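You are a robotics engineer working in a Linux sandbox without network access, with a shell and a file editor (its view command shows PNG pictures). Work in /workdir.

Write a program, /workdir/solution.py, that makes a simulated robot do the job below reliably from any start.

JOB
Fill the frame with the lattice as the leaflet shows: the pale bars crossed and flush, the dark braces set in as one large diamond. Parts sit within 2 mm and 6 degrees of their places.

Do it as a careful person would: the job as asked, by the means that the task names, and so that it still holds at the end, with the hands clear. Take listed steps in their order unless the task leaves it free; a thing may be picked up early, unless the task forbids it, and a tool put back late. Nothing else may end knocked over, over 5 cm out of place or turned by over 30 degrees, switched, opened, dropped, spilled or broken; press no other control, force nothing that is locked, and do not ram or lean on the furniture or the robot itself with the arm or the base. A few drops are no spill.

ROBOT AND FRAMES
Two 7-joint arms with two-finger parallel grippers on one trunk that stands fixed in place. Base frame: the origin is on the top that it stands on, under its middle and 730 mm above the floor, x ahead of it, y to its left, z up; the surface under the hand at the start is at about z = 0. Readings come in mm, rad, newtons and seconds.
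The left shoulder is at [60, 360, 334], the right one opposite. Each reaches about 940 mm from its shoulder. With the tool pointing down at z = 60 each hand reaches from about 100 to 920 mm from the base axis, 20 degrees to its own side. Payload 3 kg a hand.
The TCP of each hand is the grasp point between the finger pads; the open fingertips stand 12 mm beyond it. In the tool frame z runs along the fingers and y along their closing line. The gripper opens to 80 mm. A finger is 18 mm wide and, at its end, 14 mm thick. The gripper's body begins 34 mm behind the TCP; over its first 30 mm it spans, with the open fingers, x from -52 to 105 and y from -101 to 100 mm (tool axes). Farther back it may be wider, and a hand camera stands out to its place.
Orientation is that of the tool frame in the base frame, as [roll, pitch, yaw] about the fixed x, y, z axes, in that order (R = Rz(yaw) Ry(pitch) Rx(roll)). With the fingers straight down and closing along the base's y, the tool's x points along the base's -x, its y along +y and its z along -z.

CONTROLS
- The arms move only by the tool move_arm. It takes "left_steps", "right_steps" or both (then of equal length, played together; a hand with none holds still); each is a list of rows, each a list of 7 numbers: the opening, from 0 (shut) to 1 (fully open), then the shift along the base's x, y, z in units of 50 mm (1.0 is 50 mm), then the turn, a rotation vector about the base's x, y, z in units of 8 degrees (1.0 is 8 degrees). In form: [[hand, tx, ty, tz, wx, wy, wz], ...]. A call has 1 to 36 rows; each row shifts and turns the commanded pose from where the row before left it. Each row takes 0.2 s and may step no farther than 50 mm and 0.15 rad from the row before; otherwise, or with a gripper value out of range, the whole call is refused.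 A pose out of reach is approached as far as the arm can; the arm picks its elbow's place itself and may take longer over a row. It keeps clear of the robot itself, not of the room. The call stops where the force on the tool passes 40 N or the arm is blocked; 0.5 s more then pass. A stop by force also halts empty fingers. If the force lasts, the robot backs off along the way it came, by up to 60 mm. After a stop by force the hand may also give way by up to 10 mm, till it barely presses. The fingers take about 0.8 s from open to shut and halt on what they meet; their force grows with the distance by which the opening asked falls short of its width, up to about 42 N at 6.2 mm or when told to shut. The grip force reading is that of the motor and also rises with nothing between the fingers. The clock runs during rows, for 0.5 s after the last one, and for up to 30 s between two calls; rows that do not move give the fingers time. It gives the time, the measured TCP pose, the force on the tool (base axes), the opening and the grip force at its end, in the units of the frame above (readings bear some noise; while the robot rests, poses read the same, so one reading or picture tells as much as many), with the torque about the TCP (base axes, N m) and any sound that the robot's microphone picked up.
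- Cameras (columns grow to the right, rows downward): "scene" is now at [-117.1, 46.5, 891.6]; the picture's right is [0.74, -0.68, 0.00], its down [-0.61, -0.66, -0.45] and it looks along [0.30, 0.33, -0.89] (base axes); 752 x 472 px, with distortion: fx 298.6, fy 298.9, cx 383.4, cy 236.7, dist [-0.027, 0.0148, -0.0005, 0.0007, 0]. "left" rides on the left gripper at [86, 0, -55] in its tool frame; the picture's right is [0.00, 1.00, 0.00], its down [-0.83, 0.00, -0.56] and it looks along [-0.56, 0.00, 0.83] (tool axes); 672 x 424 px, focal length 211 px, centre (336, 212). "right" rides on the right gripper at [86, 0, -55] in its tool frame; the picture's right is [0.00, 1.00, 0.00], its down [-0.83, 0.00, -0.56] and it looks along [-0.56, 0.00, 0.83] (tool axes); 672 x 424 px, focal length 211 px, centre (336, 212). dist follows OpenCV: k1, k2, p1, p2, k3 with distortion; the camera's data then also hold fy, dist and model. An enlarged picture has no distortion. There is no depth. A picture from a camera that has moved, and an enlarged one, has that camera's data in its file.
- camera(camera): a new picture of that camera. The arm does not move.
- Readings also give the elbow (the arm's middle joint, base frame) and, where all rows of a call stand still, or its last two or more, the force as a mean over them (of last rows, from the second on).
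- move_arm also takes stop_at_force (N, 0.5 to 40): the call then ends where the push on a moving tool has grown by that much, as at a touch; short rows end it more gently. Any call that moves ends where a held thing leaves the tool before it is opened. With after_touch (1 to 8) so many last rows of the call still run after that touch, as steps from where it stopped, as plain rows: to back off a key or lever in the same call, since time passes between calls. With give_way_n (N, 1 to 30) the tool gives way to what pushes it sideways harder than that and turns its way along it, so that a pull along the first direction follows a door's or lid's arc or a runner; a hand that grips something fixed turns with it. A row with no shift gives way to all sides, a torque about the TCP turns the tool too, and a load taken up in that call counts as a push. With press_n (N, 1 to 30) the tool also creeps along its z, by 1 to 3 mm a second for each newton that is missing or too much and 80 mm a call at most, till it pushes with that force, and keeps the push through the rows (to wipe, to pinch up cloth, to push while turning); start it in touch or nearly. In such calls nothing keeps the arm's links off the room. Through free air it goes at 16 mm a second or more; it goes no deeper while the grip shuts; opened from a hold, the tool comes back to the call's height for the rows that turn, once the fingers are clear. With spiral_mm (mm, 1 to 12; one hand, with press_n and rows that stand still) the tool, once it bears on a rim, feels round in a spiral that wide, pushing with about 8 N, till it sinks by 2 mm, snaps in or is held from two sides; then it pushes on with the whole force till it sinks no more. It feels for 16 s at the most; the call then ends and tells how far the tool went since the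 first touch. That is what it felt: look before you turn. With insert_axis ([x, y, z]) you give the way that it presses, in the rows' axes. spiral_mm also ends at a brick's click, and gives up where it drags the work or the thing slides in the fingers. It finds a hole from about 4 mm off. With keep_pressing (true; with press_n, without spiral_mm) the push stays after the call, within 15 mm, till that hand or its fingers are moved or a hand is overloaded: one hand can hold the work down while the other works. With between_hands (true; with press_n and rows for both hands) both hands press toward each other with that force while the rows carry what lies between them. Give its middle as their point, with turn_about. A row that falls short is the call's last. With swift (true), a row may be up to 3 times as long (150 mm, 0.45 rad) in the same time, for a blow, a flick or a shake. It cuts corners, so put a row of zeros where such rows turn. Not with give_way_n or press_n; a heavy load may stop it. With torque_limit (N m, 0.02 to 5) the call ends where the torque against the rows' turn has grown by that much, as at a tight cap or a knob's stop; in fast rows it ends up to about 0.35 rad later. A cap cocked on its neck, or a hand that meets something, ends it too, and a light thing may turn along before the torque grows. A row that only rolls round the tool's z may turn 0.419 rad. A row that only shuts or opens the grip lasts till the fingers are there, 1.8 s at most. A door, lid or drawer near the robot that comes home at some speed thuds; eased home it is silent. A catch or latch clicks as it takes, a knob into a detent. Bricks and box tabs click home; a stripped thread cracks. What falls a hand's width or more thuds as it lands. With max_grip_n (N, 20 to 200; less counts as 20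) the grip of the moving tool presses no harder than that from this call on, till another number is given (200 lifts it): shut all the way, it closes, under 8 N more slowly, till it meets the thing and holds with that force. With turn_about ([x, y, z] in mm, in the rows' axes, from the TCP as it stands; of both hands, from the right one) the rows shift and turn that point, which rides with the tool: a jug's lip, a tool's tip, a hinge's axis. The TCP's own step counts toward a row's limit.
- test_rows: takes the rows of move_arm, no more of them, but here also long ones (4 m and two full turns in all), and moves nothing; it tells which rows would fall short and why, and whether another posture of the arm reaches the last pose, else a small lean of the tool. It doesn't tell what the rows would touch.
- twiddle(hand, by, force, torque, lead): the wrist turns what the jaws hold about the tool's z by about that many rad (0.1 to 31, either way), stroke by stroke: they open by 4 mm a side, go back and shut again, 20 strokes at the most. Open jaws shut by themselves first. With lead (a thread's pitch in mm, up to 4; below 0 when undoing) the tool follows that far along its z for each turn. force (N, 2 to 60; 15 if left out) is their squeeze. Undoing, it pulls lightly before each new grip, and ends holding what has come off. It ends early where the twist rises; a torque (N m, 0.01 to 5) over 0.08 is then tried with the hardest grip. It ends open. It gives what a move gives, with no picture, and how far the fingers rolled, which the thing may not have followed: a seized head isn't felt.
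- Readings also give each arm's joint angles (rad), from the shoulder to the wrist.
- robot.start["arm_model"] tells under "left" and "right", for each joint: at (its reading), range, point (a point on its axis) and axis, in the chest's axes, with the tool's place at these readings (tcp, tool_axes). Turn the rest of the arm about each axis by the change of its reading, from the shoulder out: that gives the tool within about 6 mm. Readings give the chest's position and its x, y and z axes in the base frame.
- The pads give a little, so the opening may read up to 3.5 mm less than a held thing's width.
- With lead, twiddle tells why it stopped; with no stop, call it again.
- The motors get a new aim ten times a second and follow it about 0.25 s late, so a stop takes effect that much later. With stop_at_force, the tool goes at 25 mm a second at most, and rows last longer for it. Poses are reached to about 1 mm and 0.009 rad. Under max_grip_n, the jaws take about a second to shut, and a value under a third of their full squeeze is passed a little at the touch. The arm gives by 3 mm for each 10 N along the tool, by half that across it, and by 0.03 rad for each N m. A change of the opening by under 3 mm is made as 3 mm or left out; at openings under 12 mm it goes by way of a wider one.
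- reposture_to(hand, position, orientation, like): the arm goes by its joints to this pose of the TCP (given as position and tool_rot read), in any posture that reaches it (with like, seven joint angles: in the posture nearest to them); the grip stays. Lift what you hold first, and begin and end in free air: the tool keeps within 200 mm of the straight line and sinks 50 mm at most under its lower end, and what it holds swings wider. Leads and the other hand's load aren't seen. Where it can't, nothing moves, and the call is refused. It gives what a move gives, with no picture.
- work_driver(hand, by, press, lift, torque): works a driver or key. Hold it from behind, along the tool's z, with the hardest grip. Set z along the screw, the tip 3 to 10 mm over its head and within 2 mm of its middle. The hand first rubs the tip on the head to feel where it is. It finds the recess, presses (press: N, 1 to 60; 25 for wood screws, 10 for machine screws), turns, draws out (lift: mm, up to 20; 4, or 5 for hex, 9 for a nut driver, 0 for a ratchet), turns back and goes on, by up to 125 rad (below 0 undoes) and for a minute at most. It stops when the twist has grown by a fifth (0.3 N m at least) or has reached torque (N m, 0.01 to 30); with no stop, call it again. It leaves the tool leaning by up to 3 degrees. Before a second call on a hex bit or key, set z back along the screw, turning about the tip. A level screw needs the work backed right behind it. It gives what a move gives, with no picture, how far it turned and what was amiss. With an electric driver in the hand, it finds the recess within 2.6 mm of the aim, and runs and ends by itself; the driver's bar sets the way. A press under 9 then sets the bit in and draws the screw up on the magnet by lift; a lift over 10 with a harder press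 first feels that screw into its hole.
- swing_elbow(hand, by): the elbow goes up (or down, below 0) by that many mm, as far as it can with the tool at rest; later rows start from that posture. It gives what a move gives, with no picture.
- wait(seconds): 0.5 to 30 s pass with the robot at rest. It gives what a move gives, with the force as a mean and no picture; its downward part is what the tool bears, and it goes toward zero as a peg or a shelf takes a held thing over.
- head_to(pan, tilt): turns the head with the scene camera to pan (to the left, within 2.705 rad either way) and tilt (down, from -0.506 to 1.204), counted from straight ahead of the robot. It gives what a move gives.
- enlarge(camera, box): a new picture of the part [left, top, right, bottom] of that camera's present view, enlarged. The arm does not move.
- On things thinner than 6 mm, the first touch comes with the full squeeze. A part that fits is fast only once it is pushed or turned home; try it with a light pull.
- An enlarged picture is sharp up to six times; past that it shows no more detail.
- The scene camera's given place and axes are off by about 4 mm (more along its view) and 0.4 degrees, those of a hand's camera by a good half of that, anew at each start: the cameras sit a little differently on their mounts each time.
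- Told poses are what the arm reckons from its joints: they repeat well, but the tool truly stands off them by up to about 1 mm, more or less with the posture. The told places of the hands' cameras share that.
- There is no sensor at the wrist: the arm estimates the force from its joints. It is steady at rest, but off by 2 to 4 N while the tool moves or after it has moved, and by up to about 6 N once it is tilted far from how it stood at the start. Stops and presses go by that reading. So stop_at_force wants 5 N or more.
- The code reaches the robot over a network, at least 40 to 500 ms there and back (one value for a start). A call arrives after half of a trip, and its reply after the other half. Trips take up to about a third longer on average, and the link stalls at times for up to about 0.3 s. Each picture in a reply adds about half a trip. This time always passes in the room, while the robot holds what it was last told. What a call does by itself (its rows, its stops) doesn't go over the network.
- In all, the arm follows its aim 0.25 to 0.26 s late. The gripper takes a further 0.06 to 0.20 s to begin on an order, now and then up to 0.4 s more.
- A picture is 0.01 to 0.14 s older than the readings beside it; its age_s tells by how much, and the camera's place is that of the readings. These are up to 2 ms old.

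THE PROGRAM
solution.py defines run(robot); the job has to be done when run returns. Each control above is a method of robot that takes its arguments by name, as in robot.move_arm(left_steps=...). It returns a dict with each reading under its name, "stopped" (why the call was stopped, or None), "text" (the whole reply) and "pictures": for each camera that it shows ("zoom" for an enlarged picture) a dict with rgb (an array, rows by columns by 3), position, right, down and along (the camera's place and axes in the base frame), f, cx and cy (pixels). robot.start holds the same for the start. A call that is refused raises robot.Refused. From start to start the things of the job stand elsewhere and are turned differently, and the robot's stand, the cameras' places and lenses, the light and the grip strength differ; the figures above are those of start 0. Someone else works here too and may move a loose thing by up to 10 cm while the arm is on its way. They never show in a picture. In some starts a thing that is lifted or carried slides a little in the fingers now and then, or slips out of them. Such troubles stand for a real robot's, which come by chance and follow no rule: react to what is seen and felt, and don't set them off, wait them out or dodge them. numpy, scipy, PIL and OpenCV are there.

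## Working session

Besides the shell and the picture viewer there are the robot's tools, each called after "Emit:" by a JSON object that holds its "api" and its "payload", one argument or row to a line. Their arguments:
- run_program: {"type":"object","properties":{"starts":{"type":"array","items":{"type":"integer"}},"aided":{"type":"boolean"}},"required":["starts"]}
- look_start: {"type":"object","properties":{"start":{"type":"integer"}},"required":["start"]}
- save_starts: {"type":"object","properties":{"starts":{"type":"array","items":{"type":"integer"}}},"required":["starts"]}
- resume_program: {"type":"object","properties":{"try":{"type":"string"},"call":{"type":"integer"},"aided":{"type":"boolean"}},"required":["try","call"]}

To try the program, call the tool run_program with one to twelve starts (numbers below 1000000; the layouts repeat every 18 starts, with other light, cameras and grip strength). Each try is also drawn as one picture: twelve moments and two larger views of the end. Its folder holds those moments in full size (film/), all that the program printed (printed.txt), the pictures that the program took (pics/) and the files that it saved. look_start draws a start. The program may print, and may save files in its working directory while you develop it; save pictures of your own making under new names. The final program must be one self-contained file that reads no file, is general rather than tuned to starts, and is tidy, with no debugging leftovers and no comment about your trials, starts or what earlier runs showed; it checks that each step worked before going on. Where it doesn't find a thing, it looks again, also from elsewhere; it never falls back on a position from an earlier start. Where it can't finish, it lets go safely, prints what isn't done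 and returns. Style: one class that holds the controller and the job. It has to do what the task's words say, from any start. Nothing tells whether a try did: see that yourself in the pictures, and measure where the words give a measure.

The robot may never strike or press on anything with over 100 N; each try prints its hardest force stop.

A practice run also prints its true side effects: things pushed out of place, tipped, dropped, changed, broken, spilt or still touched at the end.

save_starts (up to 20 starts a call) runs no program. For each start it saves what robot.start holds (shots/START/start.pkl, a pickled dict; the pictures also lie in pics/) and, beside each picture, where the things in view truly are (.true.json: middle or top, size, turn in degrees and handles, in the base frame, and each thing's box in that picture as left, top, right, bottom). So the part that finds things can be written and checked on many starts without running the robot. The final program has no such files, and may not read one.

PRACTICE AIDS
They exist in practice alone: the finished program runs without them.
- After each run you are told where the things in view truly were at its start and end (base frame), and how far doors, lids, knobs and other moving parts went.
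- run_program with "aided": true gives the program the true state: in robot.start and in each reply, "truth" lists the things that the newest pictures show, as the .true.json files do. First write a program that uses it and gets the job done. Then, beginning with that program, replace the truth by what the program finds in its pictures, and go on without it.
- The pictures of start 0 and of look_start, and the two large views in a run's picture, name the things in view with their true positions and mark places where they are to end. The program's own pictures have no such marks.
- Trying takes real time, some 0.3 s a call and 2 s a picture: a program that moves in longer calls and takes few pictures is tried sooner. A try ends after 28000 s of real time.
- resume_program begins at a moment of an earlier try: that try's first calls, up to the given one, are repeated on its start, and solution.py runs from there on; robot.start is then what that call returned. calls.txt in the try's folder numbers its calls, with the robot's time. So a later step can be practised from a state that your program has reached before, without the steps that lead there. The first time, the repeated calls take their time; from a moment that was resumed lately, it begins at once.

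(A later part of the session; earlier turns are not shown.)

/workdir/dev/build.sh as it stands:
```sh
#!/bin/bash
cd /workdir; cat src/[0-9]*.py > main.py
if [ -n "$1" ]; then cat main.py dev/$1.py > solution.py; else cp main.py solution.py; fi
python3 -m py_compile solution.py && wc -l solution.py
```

```bash
cd /workdir; cat src/70_skills.py src/80_job.py src/99_tail.py; cat dev/h_log.py dev/lg.sh dev/ed.py dev/lib.py
```

```text
    # ------------------------------------------------------------------ handling

    def lower(self, hand, pose, force, step=4.0):
        """Go down to a pose gently; gives by how much a touch ended it early."""
        self.move(hand, [pose], step=step, stop_at_force=force)
        return self.tool(hand)[2, 3] - pose[2, 3] if self.state["stopped"] else 0.0

    def lift(self, hand, height=HOVER):
        self.move(hand, [shift(z=min(height, 6)) @ self.aim[hand], shift(z=height) @ self.aim[hand]], step=12.0)

    def ease_into(self, hand, pose):
        """Come to a pose from a little way off, since the arm leaves out very small moves."""
        return self.move(hand, [shift(z=4) @ pose @ turn(1, 1, 1), pose], step=12.0)

    def look_at(self, hand, part):
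        """Refine a part's pose from just above it; False where it is not there, or not lying as was thought."""
        spread = (5, 0.05, 5, 0.05, 4, 0.05) if self.lies_flat(part.pose) else (5, 5, 0.05, 0.05, 0.05, 4)
        slides = np.arange(-24, 25, 8) if part.kind == "bar" else [0]
        view = self.photo(hand, WIDE)
        pose, share = max((self.fit_lengthwise(part.kind, part.pose, slides, [view], spread, reaches)
                           for reaches in ((6, 3, 1.5, 1), (2, 1))), key=lambda fit: fit[1])
        off = unscrew(inverse(part.pose) @ pose)
        self.note("look", part.kind, off, share)
        if share < 0.4 or length(off[:3] * [0.2 if part.kind == "bar" else 1, 1, 1]) > 6:
            return False
        part.pose = pose
        self.draw_parts()
        return True

    def pick(self, plan):
        """Take the planned part and lift it; False where the plan has to be made anew."""
        hand, part, row = plan.hand, plan.part, [plan.row]
        flat = self.lies_flat(part.pose)
        table = self.grips[part.kind, flat]
        self.gap[hand] = table.gap[plan.row]
        (pose,), *_ = self.grasps(hand, part, row)
        if not self.travel(hand, shift(z=HOVER) @ pose, then=[pose]):
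            return False
        part.tries += 1
        if not self.look_at(hand, part):
            self.doubts.append(part.pose[:2, 3])
            raise Surprise(f"a {part.kind} is not where it was")
        (pose,), (cost,), _ = self.grasps(hand, part, row)
        if cost == np.inf:
            part.tries -= 0.7
            return False
        self.ease_into(hand, shift(z=22) @ pose)
        if self.lower(hand, pose, 8) > 2.5:
            raise Surprise(f"the fingers met something above a {part.kind}")
        self.set_gap(hand, 0.0)
        nominal = inverse(table.grip[plan.row])
        seat = self.seat(part.pose)
        slid = unscrew(inverse(self.tool(hand)) @ seat @ table.approach[plan.row])
        self.held[hand] = SimpleNamespace(kind=part.kind, flat=flat, width=table.width[plan.row], own=inverse(seat) @ part.pose,
                                          seat=screw(slid * [1, 0, 1, 0, 1, 0]) @ nominal, square=table.skew[plan.row] == 0)
        self.parts.remove(part)
        self.draw_parts()
        self.check_hold(hand)
        self.lift(hand)
        return True

    def let_go(self, hand, gap):
        self.held[hand] = None
        self.set_gap(hand, gap)

    def set_down(self, hand, places):
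        """Stand or lay the held part on a free spot, where it can be taken with a better grip."""
        held = self.held[hand]
        for _ in range(4):
            pose = self.resting_place(hand, places)
            if pose is not None and self.travel(hand, shift(z=HOVER) @ pose, then=[pose]):
                break
        else:
            raise Surprise(f"there is no way to set down a {held.kind}")
        self.move(hand, [shift(z=12) @ pose], step=12.0, stop_at_force=10)
        early = self.lower(hand, shift(z=-4) @ pose, 6) - 4
        self.let_go(hand, held.width + 12)
        self.lift(hand)
        if early > 6:
            raise Surprise(f"a {held.kind} was set down on something")
        self.parts.append(SimpleNamespace(kind=held.kind, pose=pose @ held.seat @ held.own, tries=0))
        self.draw_parts()

    def hand_over(self, giver, place):
        """Pass a flat part to the other hand, which takes it by its faces; gives the hand that then holds it."""
        held, taker = self.held[giver], HANDS[giver == "left"]
        for _ in range(4):
            meeting = self.meeting(giver, place)
            if meeting is None:
                break
            give, take, roll = meeting
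            self.gap[taker] = 24.0
            if not self.travel(giver, give) or not self.travel(taker, take @ shift(z=-90), then=[take], alone=False):
                continue
            if not self.move(taker, [take @ shift(z=-25), take], step=10.0, stop_at_force=8):
                self.move(taker, [take @ shift(z=-90)])
                break
            self.set_gap(taker, 0.0)
            if not 2 < self.state[taker + "_finger_gap"] < THICK + 2:
                self.set_gap(taker, 24.0)
                self.move(taker, [take @ shift(z=-90)])
                break
            seat = inverse(take) @ give @ held.seat @ turn(x=roll)
            self.held[taker] = SimpleNamespace(kind=held.kind, flat=False, width=THICK, seat=seat,
                                               own=turn(x=-roll) @ held.own, square=False)
            self.let_go(giver, 30.0)
            self.move(giver, [give @ shift(z=-20), give @ shift(z=-90)], step=15.0)
            return taker
        return giver

    def drag(self, places):
        """Drag a part that no grip can take out into the open; False where there is none, or no way."""
        for part in [part for part in self.parts if self.suits(part, places[0])]:
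            self.parts.remove(part)
            self.draw_parts()
            for _ in range(4):
                hand, start, end = self.slide(part, places) or (None,) * 3
                if hand is None:
                    break
                self.gap[hand] = 0.0
                if self.travel(hand, shift(z=HOVER) @ start, then=[start, end]):
                    self.lower(hand, shift(z=2) @ start, 8)
                    self.move(hand, [shift(z=-2.8) @ start, shift(z=-2.8) @ end], step=4.0, stop_at_force=25)
                    self.lift(hand)
                    self.doubts.append(end[:2, 3])
                    self.survey()
                    return True
            self.parts.append(part)
        return False

    def measure(self, hand):
        """From above the frame: the frame's pose, and the held part's seat in the hand, out of one picture."""
        held, view = self.held[hand], self.photo(hand, AHEAD)
        frame = self.fit_frame(view, self.frame, (3, 3, 0.5, 0.1, 0.1, 1), (30, 15, 8, 4))
        if frame is None:
            raise Surprise("the frame is not where it was")
        pose, share = self.fit_lengthwise(held.kind, view.tool @ held.seat, (0, -5, 5, -10, 10), [view],
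                                          (3, 0.5, 0.2, 0.3, 0.1, 0.4), (3.5, 1.5, 0.8, 0.5), fingers=view.tool)
        self.note("measure", unscrew(inverse(self.frame) @ frame), unscrew(inverse(view.tool @ held.seat) @ pose), share)
        held.seat = inverse(view.tool) @ pose
        return frame

    def level(self, hand, target):
        """Rest the held part on top of the frame, beside its place, so that it comes to sit level in the fingers."""
        held = self.held[hand]
        beside = target @ shift(0, 12 if held.kind == "bar" else 7, TALL) @ inverse(held.seat)
        self.move(hand, [shift(z=14) @ beside], step=12.0)
        self.lower(hand, shift(z=-10) @ beside, 16, step=3.0)
        rest = self.tool(hand) @ held.seat
        self.note("level", rest[2, 3] - TOP_Z - TALL / 2, self.state[hand + "_force"])
        if abs(rest[2, 3] - TOP_Z - TALL / 2) > 7:
            raise Surprise("the top of the frame is not where it should be")
        held.seat = inverse(self.tool(hand)) @ shift(*rest[:2, 3], TOP_Z + TALL / 2) @ turn(z=heading(rest[:2, 0]))

    def enter(self, hand, target, proud):
        """Lower the held part into its place, to within proud of its seat; False where it catches.

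        One end goes in first, and is then slid up to the wall before it, so that the other end clears its own.
        """
        held = self.held[hand]
        dip = math.degrees(6.2 / LENGTH[held.kind])
        steps = [(-1.3, TALL + 6, dip), (-1.3, TALL - 0.5, dip), (1.2, TALL - 0.5, dip), (1.2, TALL - 3.5, 0),
                 (0.2, TALL - 6, 0), (0.2, proud, 0)]
        ways = [np.array([target @ shift(end * along, 0, up - TALL / 2) @ turn(y=end * angle) @ shift(z=TALL / 2)
                          @ inverse(held.seat) for along, up, angle in steps])
                for end in np.sign(held.seat[0, 0]) * np.array([1, -1, 0])]
        poses = next((way for way in ways if self.reach(hand, way[1:2], held.width, 0.0)[1][0] < np.inf), ways[-1])
        self.ease_into(hand, poses[0])
        self.move(hand, poses[1:], step=2.0, stop_at_force=14)
        early, push = self.tool(hand)[2, 3] - poses[-1][2, 3], self.state[hand + "_force"][2]
        self.note("insert", early, unscrew(inverse(poses[-1]) @ self.tool(hand)), self.state[hand + "_force"])
        caught = early > 1.6 or push > 6.5
        if caught:
            self.lift(hand, HOVER - early - proud)
        return not caught

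    def insert(self, hand, places):
        """Set the held part into one of these places and press it flush; False where it is still in the hand."""
        held = self.held[hand]
        (cost,), ((place, target),) = self.insertions(hand, places, inverse(held.seat)[None])
        if cost == np.inf or held.flat or not held.square:
            return False
        pose = target @ inverse(held.seat)
        (end,), _, (proud,) = self.reach(hand, pose[None], 15.0, 10.0)
        if not self.travel(hand, shift(z=HOVER) @ pose, then=[end]):
            return False
        back, inside = -np.sign(held.seat[0, 0]) * (18 if held.kind == "bar" else 6), inverse(self.frame) @ target
        for _ in range(3):
            self.level(hand, target)
            self.ease_into(hand, target @ shift(back, 0, TALL + 5) @ inverse(held.seat))
            target = self.measure(hand) @ inside
            if self.enter(hand, target, proud):
                break
        else:
            return False
        self.let_go(hand, 15.0)
        self.lift(hand, 20 - proud)
        self.press(hand, place, target, inverse(held.seat))
        return True

    def press(self, hand, place, seat, grip):
        """Push a part down with the shut fingertips, leaning as in this grip, and feel whether it is flush.

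        A bar is pushed near both ends, and so is a brace that a push on its middle leaves proud.
        """
        corner = [-PAD_HALF * np.clip(grip[2, 0] * 20, -1, 1), 0, TIP]

        def push(along):
            touch = seat @ shift(along, 0, TALL / 2) @ screw(unscrew(grip) * [0, 0, 0, 1, 1, 1]) @ shift(*-np.array(corner))
            self.move(hand, [shift(z=max(12, self.aim[hand][2, 3] - touch[2, 3])) @ touch, shift(z=11) @ touch])
            if self.gap[hand] > 0:
                self.set_gap(hand, 0.0)
            self.lower(hand, shift(z=-6) @ touch, 25, step=2.5)
            proud = self.tool(hand)[2, 3] - touch[2, 3]
            self.note("press", proud, self.state[hand + "_force"][2])
            self.lift(hand, 14)
            return proud if proud > -FLUSH - 1 else math.inf

        proud = [push(along) for along in ((-PITCH, PITCH) if place.kind == "bar" else (0,))]
        if max(proud) > FLUSH:
            proud = [push(along * LENGTH[place.kind]) for along in (-0.25, 0.25, 0)][1:]
        self.lift(hand, HOVER - 14)
        if max(proud) > FLUSH:
            raise Surprise(f"a {place.kind} is not flush")
        place.done = True
        self.draw_ground()

    def press_fallen(self, places):
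        """Press home a loose part that already stands in one of these places; False where there is none."""
        for part, place in itertools.product(self.parts, places):
            off = inverse(self.frame @ place.pose) @ part.pose
            if part.kind == place.kind and self.suits(part, place) and length(off[:2, 3]) < 3 \
                    and abs(off[0, 0]) > 0.99 and abs(off[2, 2]) > 0.97 and place.pressed < 2:
                table = self.grips[part.kind, False]
                grips = table.grip[table.skew == 0]
                options = [(cost + extra, hand, way[1], grip) for hand in HANDS for cost, way, grip, extra
                           in zip(*self.insertions(hand, [place], grips), grips, table.cost[table.skew == 0])]
                cost, hand, seat, grip = min(options, key=lambda option: option[0])
                self.gap[hand] = 0.0
                if cost < np.inf and self.travel(hand, shift(z=HOVER) @ seat @ grip):
                    place.pressed += 1
                    self.parts.remove(part)
                    self.press(hand, place, seat, grip)
                    return True
        return False

    # ------------------------------------------------------------------- the job

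    def advance(self, places):
        """Bring one part into one of these places, or a step nearer to that."""
        if self.press_fallen(places):
            return
        plan = self.plan(places)
        self.note("plan", plan and (plan.hand, plan.part.kind, unscrew(plan.part.pose), plan.row, plan.cost))
        if plan is None:
            if not self.drag(places):
                raise Surprise(f"no {places[0].kind} is within reach")
        elif self.pick(plan):
            hand = self.hand_over(plan.hand, places[0]) if self.held[plan.hand].flat else plan.hand
            if not self.insert(hand, places):
                self.set_down(hand, places)

    def free_hands(self):
        """Put down whatever is held, on a free spot or else right where it is, and lift the hands off the work."""
        for hand in HANDS:
            held = self.held[hand]
            if held:
                try:
                    self.lift(hand)
                    self.set_down(hand, [place for place in self.places if place.kind == held.kind])
                except Surprise:
                    if self.held[hand]:
                        self.lower(hand, shift(z=-self.aim[hand][2, 3]) @ self.aim[hand], 6)
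                        self.let_go(hand, held.width + 12)
            if not self.parked[hand] and self.aim[hand][2, 3] < 200:
                if self.state[hand + "_finger_gap"] > max(2, self.gap[hand] + 2):
                    self.set_gap(hand, min(self.state[hand + "_finger_gap"] + 10, FULL_GAP))
                self.lift(hand)

    def look_round(self):
        """Find the frame, unless it is known, and then the parts."""
        self.free_hands()
        if self.overview is None or len(self.tint) < len(HANDS):
            for hand in HANDS:
                self.park(hand)
            self.find_frame()
            for hand in HANDS:
                self.calibrate(hand)
        self.survey()

    def work(self):
        """Do the leaflet's steps in their order, and look round anew after each surprise."""
        idle, fewest, informed = 0, len(self.places), False
        while idle < PATIENCE:
            missing = [place for place in self.places if not place.done]
            idle, fewest = (0, len(missing)) if len(missing) < fewest else (idle + 1, fewest)
            try:
                if not informed:
                    self.look_round()
                    informed = True
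                elif missing:
                    self.advance([place for place in missing if place.step == missing[0].step])
                else:
                    return self.inspect()
            except (Surprise, self.robot.Refused) as surprise:
                print(f"Looking again: {surprise}.")
                informed = False

    def run(self):
        try:
            self.work()
        finally:
            with contextlib.suppress(Surprise, self.robot.Refused):
                self.free_hands()
                for hand in HANDS:
                    self.park(hand)
        missing = [place.kind for place in self.places if not place.done]
        print(f"Not done: {missing.count('bar')} bars and {missing.count('brace')} braces are not in." if missing else "Done.")

def run(robot):
    LatticeJob(robot).run()

import pickle, builtins, traceback, time as _time
np.set_printoptions(suppress=True,precision=1,linewidth=200)
_log=open("log.txt","w")
def print(*a,**k):
    builtins.print(*a,file=_log,flush=True)
    if a and str(a[0]).startswith(("Done","Not done","Traceback")): builtins.print(*a)
class Dev(LatticeJob):
    n=0; truth=[]
    def note(self,*v):
        if v[0] in LENGTH or v[0]=='check' and not v[2]: return
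        def f(x):
            if isinstance(x,(float,np.floating)): return '%.2f'%x
            if isinstance(x,(tuple,list)): return '('+' '.join(f(y) for y in x)+')'
            if isinstance(x,np.ndarray): return '['+' '.join('%.1f'%y for y in x.ravel())+']'
            return str(x)
        print('%4.0f #%d'%(self.state['time'],self.n),*[f(x) for x in v])
    def photo(self,hand,box=None):
        r=self.robot.camera(camera=hand) if box is None else self.robot.enlarge(camera=hand,box=box)
        p=list(r['pictures'].values())[0]; self.n+=1; self.truth=r.get('truth') or []
        ok,jpg=cv2.imencode('.png',p['rgb'])
        pickle.dump(dict(hand=hand,pic={**p,'rgb':None},png=jpg,truth=r.get('truth'),tool=self.tool(hand),
             job={k:getattr(self,k) for k in ('frame','parts','leaflet_foot','mount','tint','held','places')}),open('v%03d.pkl'%self.n,'wb'))
        return self.as_view(hand,p,self.tool(hand))
    def near(self,P):
        T=[t for t in self.truth if t['name'] in('notched bar','pointed brace')]
        if T:
            t=min(T,key=lambda t:length(t['centre']-P)); return (np.array(t['centre'])-P,t['yaw'],t['tilt'])
    def measure(self,hand):
        r=super().measure(hand)
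        if self.truth: self.note('   truth-held',self.near((self.tool(hand)@self.held[hand].seat)[:3,3]))
        return r
    def survey(self):
        super().survey(); self.note('survey',[sum(p.kind==k for p in self.parts) for k in LENGTH],unscrew(self.frame))
    def travel(self,hand,goal,*a,**k):
        r=super().travel(hand,goal,*a,**k)
        if not r: self.note('REFUSED',hand,unscrew(goal))
        return r
    def move(self,hand,poses,*a,**k):
        r=super().move(hand,poses,*a,**k)
        if not r: self.note('   stop',hand,str(self.state['stopped'])[:60],self.tool(hand)[:3,3]-poses[-1][:3,3],self.state[hand+'_force'])
        return r
    def set_down(self,hand,places):
        super().set_down(hand,places); self.note('set_down',hand,self.parts[-1].pose[:3,3])
    def hand_over(self,giver,place):
        r=super().hand_over(giver,place); self.note('hand_over',giver,r); return r
def run(robot):
    try: Dev(robot).run()
    except Exception: print(traceback.format_exc())
#!/bin/bash
# compact log: dev/lg.sh run start
grep -v -e "truth-held" -e " check " -e "changed" runs/$1_start$2/log.txt | sed -e 's/-0\.0\b/0/g; s/ 0\.0\b/ 0/g; s/stopped in row//; s/the force on the tool//' | cut -c1-130
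import re
def sub(f,a,b,n=1):
    f='/workdir/'+f
    s=open(f).read(); assert s.count(a)>=1,(f,a); open(f,'w').write(s.replace(a,b) if n==0 else s.replace(a,b,n))
def fn(f,name,text):
    """replace method name (with decorator) in file f by text"""
    f='/workdir/'+f; s=open(f).read()
    m=re.search(r'(    @staticmethod\n)?    def %s\(.*?(?=^    (?:def |@|# ---)|\Z)'%name,s,re.S|re.M); assert m,name
    open(f,'w').write(s[:m.start()]+(text.strip('\n')+'\n\n' if text.strip() else '')+s[m.end():])
import sys,pickle,time,numpy as np,json,glob,re,importlib
sys.path.insert(0,'/workdir')
np.set_printoptions(suppress=True,precision=2,linewidth=170)
from main import *
from PIL import Image, ImageDraw
def sheet(ims,cols,w=None,name='/tmp/a.png'):
    ims=[Image.fromarray(np.uint8(np.clip(i,0,255))).convert('RGB') for i in ims]
    if w: ims=[i.resize((w,int(i.height*w/i.width)),Image.LANCZOS) for i in ims]
    W=max(i.width for i in ims); H=max(i.height for i in ims)
    im=Image.new('RGB',(cols*W,-(-len(ims)//cols)*H))
    for k,i in enumerate(ims): im.paste(i,((k%cols)*W,(k//cols)*H))
    im.save(name)
def load(s,run=None):
    run=run or ('015' if s in (0,1,2,5,7,11,14,15,16) else '017')
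    st=pickle.load(open(f'/workdir/shots/{s%18}/start.pkl','rb'))
    J=LatticeJob(SimpleNamespace(start=st))
    D=pickle.load(open(f'/workdir/runs/{run}_start{s}/data.pkl','rb'))
    for d in D: d['view']=J.as_view(d['hand'],d['pic'],d['tool'])
    T={(t['name'],tuple(t['centre'])):t for d in D for t in (d['truth'] or [])}
    return J,D,list(T.values())
def calibrated(s,run=None):
    J,D,T=load(s,run)
    J.frame=J.spot_frame(D[0]['view'])
    for h in HANDS: J.fit_mount([d['view'] for d in D if d['tag']=='cal' and d['hand']==h])
    return J,D,T
def hullmask(J,v,pose,half,shrink=0):
    P=J.project(v,carry(pose,grid(*[(-a,a) for a in half])))
    m=np.zeros(v.rgb.shape[:2],np.uint8)
    cv2.fillConvexPoly(m,np.int32(cv2.convexHull(np.float32(P))*16),1,shift=4)
    if shrink>0: m=cv2.erode(m,np.ones((2*shrink+1,)*2,np.uint8))
    if shrink<0: m=cv2.dilate(m,np.ones((-2*shrink+1,)*2,np.uint8))
    return m>0
def draw(J,v,parts,rgb=None):
    im=np.uint8((v.rgb if rgb is None else rgb).clip(0,255)).copy()
    for kind,pose in parts:
        try: P=J.project(v,carry(pose,J.outline(v,kind,pose,kind=='brace')[0]))
        except Exception: continue
        for u,w in P.round().astype(int):
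            if 0<=u<im.shape[1] and 0<=w<im.shape[0]: im[w,u]=(255,0,0) if kind=='bar' else (0,255,0)
    return im
def desc(p):
    return np.r_[p[:3,3],heading(p[:2,0]),math.degrees(math.asin(p[2,0])),math.degrees(math.atan2(p[2,1],p[2,2]))].round(1)
def shot(run,n):
    d=pickle.load(open(glob.glob(f'/workdir/runs/{run}*/v{n:03d}.pkl')[0],'rb')); d['pic']['rgb']=cv2.imdecode(d['png'],1)
    global _J
    if '_J' not in globals(): _J=LatticeJob(SimpleNamespace(start=pickle.load(open('/workdir/shots/0/start.pkl','rb'))))
    J=_J; J.__dict__.update(d['job'])
    if J.leaflet_foot is not None: J.draw_ground()
    v=J.as_view(d['hand'],d['pic'],d['tool']); J.photo=lambda *a,**k:v
    return J,v,d
def dots(im,P,c):
    for u,w in np.round(P).astype(int):
        if 0<=u<im.shape[1] and 0<=w<im.shape[0]: im[w,u]=c
    return im
```

```bash
cd /workdir; dev/build.sh h_log; ls runs | tail -12; ls runs/019_start6 | grep -v "^v" | head -20; dev/lg.sh 019 0 | head -20; df -h /workdir | tail -1; nproc
```

```text
1472 solution.py
017_start6
017_start8
017_start9
018_start12
019_start0
019_start12
019_start2
019_start3
019_start4
019_start6
020_start4
021_start4
calls.txt
film
film.png
log.txt
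pics
printed.txt
solution.py
  57 #5    stop right None [27.0 -17.3 3.4] (0.50 -0.40 -1.20)
Looking again: the right arm was held up on its way.
Traceback (most recent call last):
  File "solution.py", line 1451, in run
    try: Dev(robot).run()
         ~~~~~~~~~~~~~~^^
  File "solution.py", line 1393, in run
    self.work()
    ~~~~~~~~~^^
  File "solution.py", line 1381, in work
    self.look_round()
    ~~~~~~~~~~~~~~~^^
  File "solution.py", line 1371, in look_round
    self.survey()
    ~~~~~~~~~~~^^
  File "solution.py", line 1437, in survey
    super().survey(); self.note('survey',[sum(p.kind==k for p in self.parts) for k in LENGTH],unscrew(self.frame))
    ~~~~~~~~~~~~~~^^
  File "solution.py", line 843, in survey
    self.find_leaflets(views + [self.overview])
/dev/vda        252G  2.5G   79G   4% /
2
```

View /workdir/start0/pics/000_scene.png

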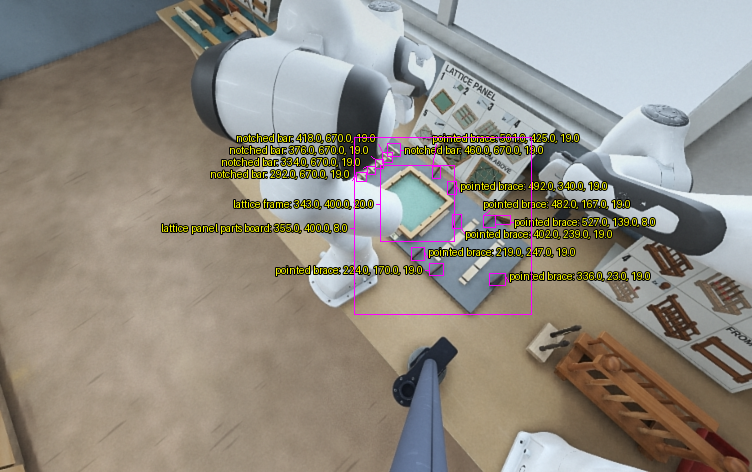

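Emit:
{"api": "run_program", "payload": {
  "starts": [0,1,2,4,5,9],
  "aided": true
}}

```text
start 0: the program ran to its end; ended at 954 s after 577 calls; force stops 1, the hardest at 40 N; side effects: none; picture: runs/022_start0/film.png
truly, at the start (base frame, mm): notched bar middle [202.0, 612.0, 19.0], turned 46.0 degrees; notched bar middle [292.0, 670.0, 19.0], turned -90.0 degrees; notched bar middle [334.0, 670.0, 19.0], turned -90.0 degrees; notched bar middle [376.0, 670.0, 19.0], turned -90.0 degrees; notched bar middle [418.0, 670.0, 19.0], turned -90.0 degrees; notched bar middle [460.0, 670.0, 19.0], turned -90.0 degrees; pointed brace middle [224.0, 170.0, 19.0], turned 175.0 degrees; pointed brace middle [402.0, 239.0, 19.0], turned 13.0 degrees; pointed brace middle [501.0, 425.0, 19.0], turned 13.0 degrees; pointed brace middle [492.0, 340.0, 19.0], turned 9.0 degrees; pointed brace middle [219.0, 247.0, 19.0], turned 0.0 degrees; pointed brace middle [527.0, 139.0, 8.0], turned -57.0 degrees; pointed brace middle [336.0, 23.0, 19.0], turned 171.0 degrees; pointed brace middle [482.0, 167.0, 19.0], turned -180.0 degrees; lattice frame middle [343.0, 400.0, 20.0], turned -90.0 degrees; lattice panel parts board middle [355.0, 400.0, 8.0], turned -90.0 degrees
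truly, at the end (base frame, mm): notched bar middle [298.0, 399.0, 22.0], turned 90.0 degrees; notched bar middle [390.0, 399.0, 22.0], turned -90.0 degrees; notched bar middle [344.0, 399.0, 22.0], turned -90.0 degrees; notched bar middle [344.0, 353.0, 22.0], turned 180.0 degrees; notched bar middle [344.0, 446.0, 22.0], turned -180.0 degrees; notched bar middle [344.0, 400.0, 22.0], turned -180.0 degrees; pointed brace middle [367.0, 330.0, 22.0], turned -135.0 degrees; pointed brace middle [321.0, 469.0, 22.0], turned 45.0 degrees; pointed brace middle [367.0, 469.0, 22.0], turned -45.0 degrees; pointed brace middle [413.0, 423.0, 22.0], turned -45.0 degrees; pointed brace middle [321.0, 330.0, 22.0], turned -45.0 degrees; pointed brace middle [275.0, 376.0, 22.0], turned 135.0 degrees; pointed brace middle [274.0, 423.0, 22.0], turned 45.0 degrees; pointed brace middle [413.0, 377.0, 22.0], turned -135.0 degrees
Done.

start 1: the program ran to its end; ended at 1288 s after 699 calls; force stops 0; side effects: none; picture: runs/022_start1/film.png
truly, at the start (base frame, mm): notched bar middle [284.0, 620.0, 19.0], turned -90.0 degrees; notched bar middle [326.0, 620.0, 19.0], turned -90.0 degrees; notched bar middle [368.0, 620.0, 19.0], turned -90.0 degrees; notched bar middle [410.0, 620.0, 19.0], turned -90.0 degrees; pointed brace middle [299.0, -24.0, 19.0], turned 10.0 degrees; pointed brace middle [333.0, 175.0, 19.0], turned 23.0 degrees; pointed brace middle [472.0, 366.0, 3.0], turned -84.0 degrees; pointed brace middle [473.0, 253.0, 8.0], turned -79.0 degrees; pointed brace middle [283.0, 88.0, 19.0], turned 81.0 degrees; pointed brace middle [403.0, 85.0, 19.0], turned 172.0 degrees; pointed brace middle [433.0, 24.0, 19.0], turned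 -121.0 degrees; pointed brace middle [175.0, 197.0, 19.0], turned 13.0 degrees; lattice panel leaflet middle [604.0, 342.0, 133.0], turned -90.0 degrees; lattice frame middle [293.0, 350.0, 20.0], turned -90.0 degrees; lattice panel parts board middle [305.0, 350.0, 8.0], turned -90.0 degrees
truly, at the end (base frame, mm): notched bar middle [119.0, 150.0, 8.0], turned 90.0 degrees; notched bar middle [293.0, 350.0, 22.0], turned 90.0 degrees; notched bar middle [339.0, 350.0, 22.0], turned -90.0 degrees; notched bar middle [326.0, 620.0, 19.0], turned -90.0 degrees; notched bar middle [368.0, 620.0, 19.0], turned -90.0 degrees; notched bar middle [410.0, 620.0, 19.0], turned -90.0 degrees; pointed brace middle [299.0, -24.0, 19.0], turned 10.0 degrees; pointed brace middle [333.0, 175.0, 19.0], turned 23.0 degrees; pointed brace middle [472.0, 366.0, 3.0], turned -84.0 degrees; pointed brace middle [473.0, 253.0, 8.0], turned -79.0 degrees; pointed brace middle [295.0, 86.0, 13.0], turned 81.0 degrees; pointed brace middle [403.0, 85.0, 19.0], turned 172.0 degrees; pointed brace middle [433.0, 24.0, 19.0], turned -121.0 degrees; pointed brace middle [175.0, 197.0, 19.0], turned 13.0 degrees
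Not done: 4 bars and 8 braces are not in.

start 2: the program ran to its end; ended at 1188 s after 706 calls; force stops 1, the hardest at 40 N; side effects: none; picture: runs/022_start2/film.png
truly, at the start (base frame, mm): notched bar middle [301.0, 127.0, 19.0], turned -179.0 degrees; notched bar middle [178.0, 344.0, 3.0], turned -83.0 degrees; notched bar middle [250.0, 179.0, 19.0], turned -174.0 degrees; notched bar middle [376.0, 270.0, 19.0], turned -90.0 degrees; notched bar middle [418.0, 270.0, 19.0], turned -90.0 degrees; notched bar middle [460.0, 270.0, 19.0], turned -90.0 degrees; pointed brace middle [405.0, -252.0, 19.0], turned 161.0 degrees; pointed brace middle [346.0, -151.0, 19.0], turned 178.0 degrees; pointed brace middle [429.0, -145.0, 19.0], turned -151.0 degrees; pointed brace middle [491.0, -116.0, 19.0], turned -64.0 degrees; pointed brace middle [228.0, -368.0, 19.0], turned -167.0 degrees; pointed brace middle [394.0, -373.0, 19.0], turned -23.0 degrees; pointed brace middle [227.0, -216.0, 19.0], turned 119.0 degrees; pointed brace middle [487.0, -385.0, 19.0], turned 14.0 degrees; lattice panel leaflet middle [633.0, -19.0, 133.0], turned -92.0 degrees; split spindle middle [316.0, -585.0, 82.0], turned 10.0 degrees
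truly, at the end (base frame, mm): 
Done.

start 4: the program ran to its end; ended at 661 s after 439 calls; force stops 0; side effects: none; picture: runs/022_start4/film.png
truly, at the start (base frame, mm): notched bar middle [188.0, 99.0, 17.0], turned 138.0 degrees; notched bar middle [292.0, 170.0, 19.0], turned -90.0 degrees; notched bar middle [334.0, 170.0, 19.0], turned -90.0 degrees; notched bar middle [376.0, 170.0, 19.0], turned -90.0 degrees; notched bar middle [418.0, 170.0, 19.0], turned -90.0 degrees; notched bar middle [460.0, 170.0, 19.0], turned -90.0 degrees; pointed brace middle [191.0, -49.0, 8.0], turned -86.0 degrees; pointed brace middle [493.0, -301.0, 19.0], turned -67.0 degrees; pointed brace middle [334.0, -265.0, 19.0], turned 112.0 degrees; pointed brace middle [425.0, -248.0, 19.0], turned -88.0 degrees; pointed brace middle [464.0, -481.0, 19.0], turned 24.0 degrees; pointed brace middle [201.0, -361.0, 19.0], turned 137.0 degrees; pointed brace middle [499.0, -433.0, 19.0], turned -166.0 degrees; pointed brace middle [299.0, -348.0, 19.0], turned 117.0 degrees; lattice panel leaflet middle [644.0, -103.0, 133.0], turned -92.0 degrees; lattice frame middle [343.0, -100.0, 20.0], turned -90.0 degrees
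truly, at the end (base frame, mm): notched bar middle [389.0, -100.0, 22.0], turned 90.0 degrees; notched bar middle [343.0, -100.0, 22.0], turned -90.0 degrees; notched bar middle [297.0, -100.0, 22.0], turned -90.0 degrees; notched bar middle [343.0, -146.0, 22.0], turned 0.0 degrees; notched bar middle [343.0, -100.0, 22.0], turned 0.0 degrees; notched bar middle [343.0, -54.0, 22.0], turned 0.0 degrees; pointed brace middle [273.0, -123.0, 22.0], turned -45.0 degrees; pointed brace middle [412.0, -123.0, 22.0], turned 45.0 degrees; pointed brace middle [274.0, -77.0, 22.0], turned 45.0 degrees; pointed brace middle [320.0, -30.0, 22.0], turned -135.0 degrees; pointed brace middle [412.0, -77.0, 22.0], turned 135.0 degrees; pointed brace middle [365.0, -169.0, 22.0], turned -135.0 degrees; pointed brace middle [366.0, -31.0, 22.0], turned -45.0 degrees; pointed brace middle [319.0, -170.0, 22.0], turned 135.0 degrees
Done.

start 5: the program ran to its end; ended at 950 s after 541 calls; force stops 1, the hardest at 40 N; side effects: none; picture: runs/022_start5/film.png
truly, at the start (base frame, mm): notched bar middle [228.0, 246.0, 19.0], turned -75.0 degrees; notched bar middle [292.0, 170.0, 19.0], turned -90.0 degrees; notched bar middle [334.0, 170.0, 19.0], turned -90.0 degrees; notched bar middle [376.0, 170.0, 19.0], turned -90.0 degrees; notched bar middle [418.0, 170.0, 19.0], turned -90.0 degrees; notched bar middle [460.0, 170.0, 19.0], turned -90.0 degrees; pointed brace middle [530.0, -476.0, 3.0], turned -111.0 degrees; pointed brace middle [349.0, -246.0, 19.0], turned -23.0 degrees; pointed brace middle [505.0, -30.0, 19.0], turned 82.0 degrees; pointed brace middle [518.0, -193.0, 8.0], turned -83.0 degrees; pointed brace middle [219.0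, -327.0, 19.0], turned 127.0 degrees; pointed brace middle [285.0, -472.0, 19.0], turned -104.0 degrees; pointed brace middle [349.0, -368.0, 19.0], turned 144.0 degrees; lattice panel leaflet middle [641.0, -22.0, 133.0], turned -90.0 degrees; lattice panel parts board middle [355.0, -100.0, 8.0], turned -90.0 degrees; lattice frame middle [343.0, -100.0, 20.0], turned -90.0 degrees
truly, at the end (base frame, mm): notched bar middle [296.0, -101.0, 22.0], turned -90.0 degrees; notched bar middle [389.0, -101.0, 22.0], turned -90.0 degrees; notched bar middle [343.0, -100.0, 22.0], turned -90.0 degrees; notched bar middle [342.0, -147.0, 22.0], turned 0.0 degrees; notched bar middle [342.0, -101.0, 22.0], turned 0.0 degrees; notched bar middle [342.0, -54.0, 22.0], turned 0.0 degrees; pointed brace middle [319.0, -170.0, 22.0], turned 135.0 degrees; pointed brace middle [273.0, -78.0, 22.0], turned 45.0 degrees; pointed brace middle [366.0, -31.0, 22.0], turned 135.0 degrees; pointed brace middle [412.0, -124.0, 22.0], turned 44.0 degrees; pointed brace middle [273.0, -124.0, 22.0], turned 135.0 degrees; pointed brace middle [366.0, -170.0, 22.0], turned -134.0 degrees; pointed brace middle [319.0, -31.0, 22.0], turned -135.0 degrees; pointed brace middle [412.0, -77.0, 22.0], turned -45.0 degrees
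Done.

start 9: the program ran to its end; ended at 1683 s after 1196 calls; force stops 0; side effects: none; picture: runs/022_start9/film.png
truly, at the start (base frame, mm): notched bar middle [250.0, 520.0, 19.0], turned -90.0 degrees; notched bar middle [334.0, 520.0, 19.0], turned -90.0 degrees; notched bar middle [376.0, 520.0, 19.0], turned -90.0 degrees; notched bar middle [418.0, 520.0, 19.0], turned -90.0 degrees; notched bar middle [460.0, 520.0, 19.0], turned -90.0 degrees; pointed brace middle [237.0, 64.0, 19.0], turned -70.0 degrees; pointed brace middle [490.0, 229.0, 19.0], turned 96.0 degrees; pointed brace middle [381.0, 45.0, 19.0], turned -90.0 degrees; pointed brace middle [518.0, 29.0, 8.0], turned 79.0 degrees; pointed brace middle [390.0, -138.0, 19.0], turned 77.0 degrees; pointed brace middle [479.0, -125.0, 19.0], turned 168.0 degrees; pointed brace middle [337.0, -39.0, 19.0], turned -14.0 degrees; pointed brace middle [339.0, -88.0, 19.0], turned -9.0 degrees; lattice panel leaflet middle [628.0, 320.0, 133.0], turned -91.0 degrees; lattice frame middle [343.0, 250.0, 20.0], turned -90.0 degrees; lattice panel parts board middle [355.0, 250.0, 8.0], turned -90.0 degrees
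truly, at the end (base frame, mm): notched bar middle [344.0, 248.0, 23.0], turned -90.0 degrees; notched bar middle [298.0, 249.0, 23.0], turned 90.0 degrees; notched bar middle [391.0, 249.0, 23.0], turned -90.0 degrees; notched bar middle [344.0, 295.0, 22.0], turned -180.0 degrees; notched bar middle [344.0, 202.0, 23.0], turned 180.0 degrees; notched bar middle [344.0, 248.0, 23.0], turned -180.0 degrees; pointed brace middle [367.0, 318.0, 22.0], turned -45.0 degrees; pointed brace middle [369.0, 99.0, 19.0], turned 0.0 degrees; pointed brace middle [414.0, 272.0, 22.0], turned -45.0 degrees; pointed brace middle [367.0, 179.0, 23.0], turned 45.0 degrees; pointed brace middle [321.0, 318.0, 22.0], turned -135.0 degrees; pointed brace middle [321.0, 179.0, 23.0], turned -46.0 degrees; pointed brace middle [275.0, 272.0, 22.0], turned -135.0 degrees; pointed brace middle [413.0, 225.0, 23.0], turned 45.0 degrees
Not done: 0 bars and 2 braces are not in.
```

```bash
cd /workdir; dev/lg.sh 022 1 | grep -v -e " stop " | head -90
```

```text
  98 #16 survey (6 8) [292.6 349.9 0 0 0 0.2]
  98 #16 plan (left bar [284.5 620.3 19.1 0 0 90.2] 665 2.78)
 118 #17 look bar [0.8 0.2 0 0 0 0.2] 0.85
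 132 #17 level -0.20 (-0.90 1.30 -0.70)
 133 #18 measure [1.2 -0.3 0.2 0 0 0.1] [-0.8 0.1 0.1 0 0 0.1] 0.98
 138 #18 insert 0.12 [-0.1 0.1 -0.1 0.1 0.2 0.2] (0.60 1.60 1.50)
 146 #18 press -1.91 16.00
 151 #18 press -1.94 13.60
 154 #18 plan (left bar [242.6 620.1 19.1 0 0 90.0] 360 20.97)
 161 #19 look bar [0.4 0.2 0 0 0 0.3] 0.93
 181 #19 set_down left [168.6 74.5 19.0]
 181 #19 plan (right bar [168.6 74.5 19.0 0 0 -90.0] 125 2.52)
 195 #20 look bar [0.1 -0.5 0 0 0 0.1] 0.86
 208 #20 level -0.35 (-2.80 -2.10 2.00)
 210 #21 measure [-0.2 -0.5 0.1 0.1 -0.1 -0.1] [0.4 -0.7 0 -0.1 0 -0.1] 1.00
 215 #21 insert 0.61 [0.0 -0.3 -0.6 0 -0.2 -0.2] (-1.20 -1.90 1.80)
 223 #21 press -0.26 8.00
 228 #21 press -0.08 10.90
 231 #21 plan (left bar [202.9 585.9 19.1 0 0 86.2] 755 21.50)
 244 #22 look bar [0.5 -0.1 0 0 0 0.1] 0.92
 250 #22 REFUSED left [118.6 22.9 63.3 -117.6 -117.6 -18.6]
 250 #22 REFUSED left [93.7 -2.2 63.3 -117.6 -117.6 -18.6]
 254 #22 lost 0.00 5.00 [330.8 492.1 74.6]
Looking again: the left hand does not hold its bar.
 283 #31 survey (3 8) [292.6 349.9 0 0 0 0.2]
 283 #31 plan None
Looking again: no bar is within reach.
 324 #38 survey (3 8) [292.6 349.9 0 0 0 0.2]
 324 #38 plan None
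Looking again: no bar is within reach.
 361 #45 survey (4 8) [292.6 349.9 0 0 0 0.2]
 361 #45 plan (left bar [300.5 562.9 18.5 -88.3 -20.7 20.7] 1080 46.34)
 377 #46 look bar [-0.8 0 0.2 0 0.2 0] 0.86
 407 #46 hand_over left right
 423 #46 set_down right [319.1 -75.0 8.0]
 423 #46 plan (right bar [319.1 -75.0 8.0 0 0 180.0] 925 3.92)
 430 #47 look bar [0.3 0.6 0 0 0 0.2] 0.80
 446 #47 level 19.60 (-1.80 -2.80 -0.70)
Looking again: the top of the frame is not where it should be.
 454 #47 lost 0.00 5.00 [203.1 215.2 165.6]
 466 #49 REFUSED right [178.1 228.6 120.0 117.0 -117.0 19.6]
 475 #51 REFUSED right [178.1 328.6 120.0 117.0 -117.0 19.6]
 503 #56 survey (4 8) [292.6 349.9 0 0 0 0.2]
 503 #56 plan (left bar [241.8 122.5 18.1 -25.3 -114.4 111.2] 1170 46.40)
 518 #57 look bar [-1.5 0 -0.5 0 -0.6 0] 0.95
 545 #57 hand_over left right
 563 #57 set_down right [293.8 -0.1 19.0]
 563 #57 plan (right bar [293.8 -0.1 19.0 0 0 0] 1010 4.02)
 570 #58 look bar [1.0 0.1 0 0 0 0.4] 0.87
 588 #58 level -0.00 (-0.80 -0.70 1.90)
 589 #59 measure [-0.1 0.4 -0.1 0 -0.1 0.3] [0.8 -0.2 -0.1 0 0 -0.2] 1.00
 594 #59 insert 0.05 [-0.2 -0.1 0 0 0.3 0] (-3.00 -2.10 2.70)
 608 #59 press 7.56 0.10
 613 #59 press -1.88 7.70
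 624 #59 press 8.06 1.40
 628 #59 press -2.48 6.10
 635 #59 press 8.49 0.00
Looking again: a bar is not flush.
 670 #66 survey (4 8) [292.6 349.9 0 0 0 0.2]
 700 #66 press 32.72 1.80
 704 #66 press -2.28 10.20
 716 #66 press 8.72 -1.20
 720 #66 press -2.98 9.90
 727 #66 press 7.22 1.70
Looking again: a bar is not flush.
 764 #73 survey (4 8) [292.6 349.9 0 0 0 0.2]
 794 #73 press 32.82 1.10
 799 #73 press -2.18 8.60
 810 #73 press 7.52 0.40
 814 #73 press -2.78 6.20
 821 #73 press 7.62 0.60
Looking again: a bar is not flush.
 857 #80 survey (4 8) [292.6 349.9 0 0 0 0.2]
 857 #80 plan (right bar [247.6 348.8 22.0 0 0 90.5] 220 4.99)
 876 #81 look bar [1.4 1.2 0 0 0 -0.1] 0.93
 888 #81 level -0.15 (-3.90 -4.20 2.00)
 889 #82 measure [-0.6 0.5 0.2 0 0 0.5] [-0.7 0.1 0 0 0 -0.1] 1.00
 894 #82 insert 1.99 [-1.0 1.1 -1.8 0.1 -0.4 0.2] (-3.90 -3.30 6.10)
 900 #82 level -0.67 (-2.80 -2.40 1.80)
 900 #83 measure [-0.9 0.2 0.1 0 0 0] [-0.4 0.1 0 0 0 -0.1] 1.00
 906 #83 insert 0.19 [-0.1 -0.2 -0.2 0 -0.3 0.1] (-1.60 -1.80 2.20)
 914 #83 press 9.63 1.60
 926 #83 press 23.41 0.90
 933 #83 press 37.43 1.50
 946 #83 press 51.11 0.60
 957 #83 press 65.62 2.20
Looking again: a bar is not flush.
 994 #90 survey (4 8) [292.6 349.9 0 0 0 0.2]
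 994 #90 plan (right bar [247.1 349.7 22.0 0 0 90.1] 220 5.00)
1014 #91 look bar [1.1 1.3 0 0 0 0.1] 0.93
```

View /workdir/runs/022_start1/film.png

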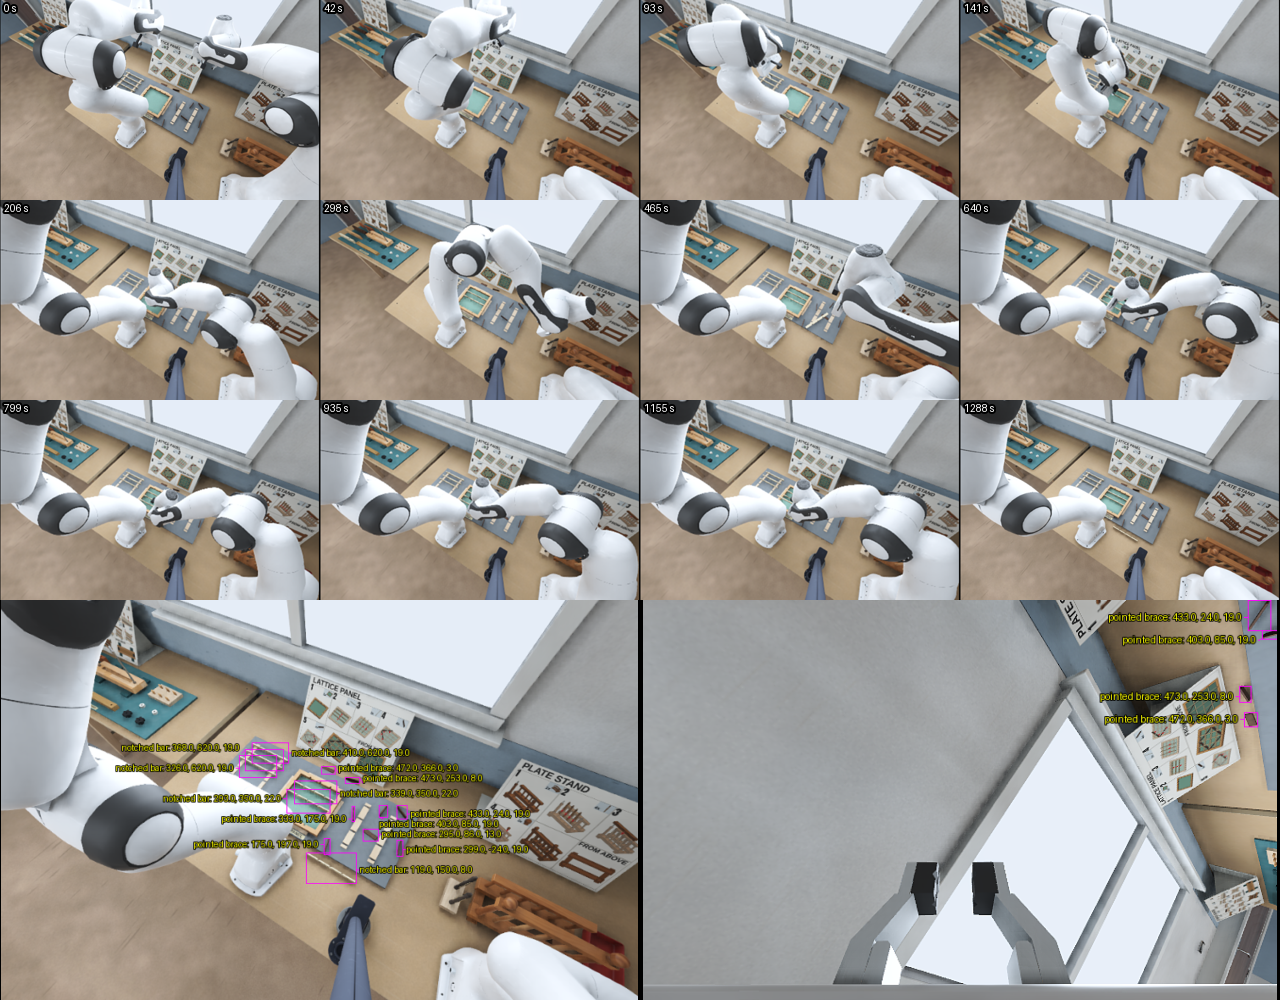

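```bash
cd /workdir; dev/lg.sh 022 1 | awk '$1>=235 && $1<=260 || $1>=430 && $1<=460|| $1>=585 && $1<=640 || $1>=905 && $1<=930' ; grep -n -E "^ *[0-9]+" runs/022_start1/calls.txt | head -3; awk '{print}' runs/022_start1/calls.txt | sed -n '150,175p' | cut -c1-250
```

```text
 244 #22 look bar [0.5 -0.1 0 0 0 0.1] 0.92
 250 #22 REFUSED left [118.6 22.9 63.3 -117.6 -117.6 -18.6]
 250 #22 REFUSED left [93.7 -2.2 63.3 -117.6 -117.6 -18.6]
 254 #22 lost 0.00 5.00 [330.8 492.1 74.6]
 430 #47 look bar [0.3 0.6 0 0 0 0.2] 0.80
 443 #47    stop right None [5.9 0 7.9] (-3.20 -2.60 0.80)
 446 #47    stop right None [5.0 -0.8 29.4] (-1.80 -2.80 -0.70)
 446 #47 level 19.60 (-1.80 -2.80 -0.70)
 454 #47 lost 0.00 5.00 [203.1 215.2 165.6]
 588 #58 level -0.00 (-0.80 -0.70 1.90)
 589 #59 measure [-0.1 0.4 -0.1 0 -0.1 0.3] [0.8 -0.2 -0.1 0 0 -0.2] 1.00
 594 #59 insert 0.05 [-0.2 -0.1 0 0 0.3 0] (-3.00 -2.10 2.70)
 598 #59    stop right None [1.4 -91.2 -3.2] (-1.60 -2.90 1.00)
 608 #59    stop right None [0.8 -90.3 13.6] (-1.80 -3.80 0.10)
 608 #59 press 7.56 0.10
 613 #59 press -1.88 7.70
 615 #59    stop right None [1.3 -91.0 -3.0] (-2.20 -1.20 1.40)
 624 #59    stop right None [1.4 -91.1 14.1] (-1.90 -1.20 1.40)
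 624 #59 press 8.06 1.40
 628 #59 press -2.48 6.10
 631 #59    stop right None [0.3 -44.2 -2.5] (-3.20 -2.40 0.10)
 635 #59    stop right None [0.3 -44.3 14.5] (-3.50 -2.20 0.00)
 635 #59 press 8.49 0.00
 906 #83 insert 0.19 [-0.1 -0.2 -0.2 0 -0.3 0.1] (-1.60 -1.80 2.20)
 909 #83    stop right None [0.4 -15.7 -1.4] (-2.60 -2.60 1.70)
 914 #83    stop right None [0.4 -15.8 15.6] (-2.50 -2.70 1.60)
 914 #83 press 9.63 1.60
 916 #83    stop right None [0.8 -108.4 12.4] (-1.10 -1.30 0.90)
 926 #83    stop right None [0.8 -108.4 29.4] (-1.20 -1.00 0.90)
 926 #83 press 23.41 0.90
 928 #83    stop right None [0.2 -14.1 26.3] (-1.10 -0.10 1.30)
1:1 1.6 s move_arm
2:2 4.5 s reposture_to
3:3 6.8 s move_arm
150 262.4 s test_rows
151 264.2 s move_arm
152 264.4 s enlarge
153 264.8 s test_rows
154 266.5 s move_arm
155 266.8 s enlarge
156 267.1 s test_rows
157 270.7 s move_arm
158 270.9 s enlarge
159 271.3 s test_rows
160 274.9 s move_arm
161 275.1 s enlarge
162 275.5 s test_rows
163 277.4 s move_arm
164 277.7 s enlarge
165 278.1 s test_rows
166 280.0 s move_arm
167 280.2 s enlarge
168 280.6 s test_rows
169 282.6 s move_arm
170 282.8 s enlarge
171 298.0 s test_rows
172 304.3 s move_arm
173 304.6 s enlarge
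174 305.0 s test_rows
175 307.0 s move_arm
```

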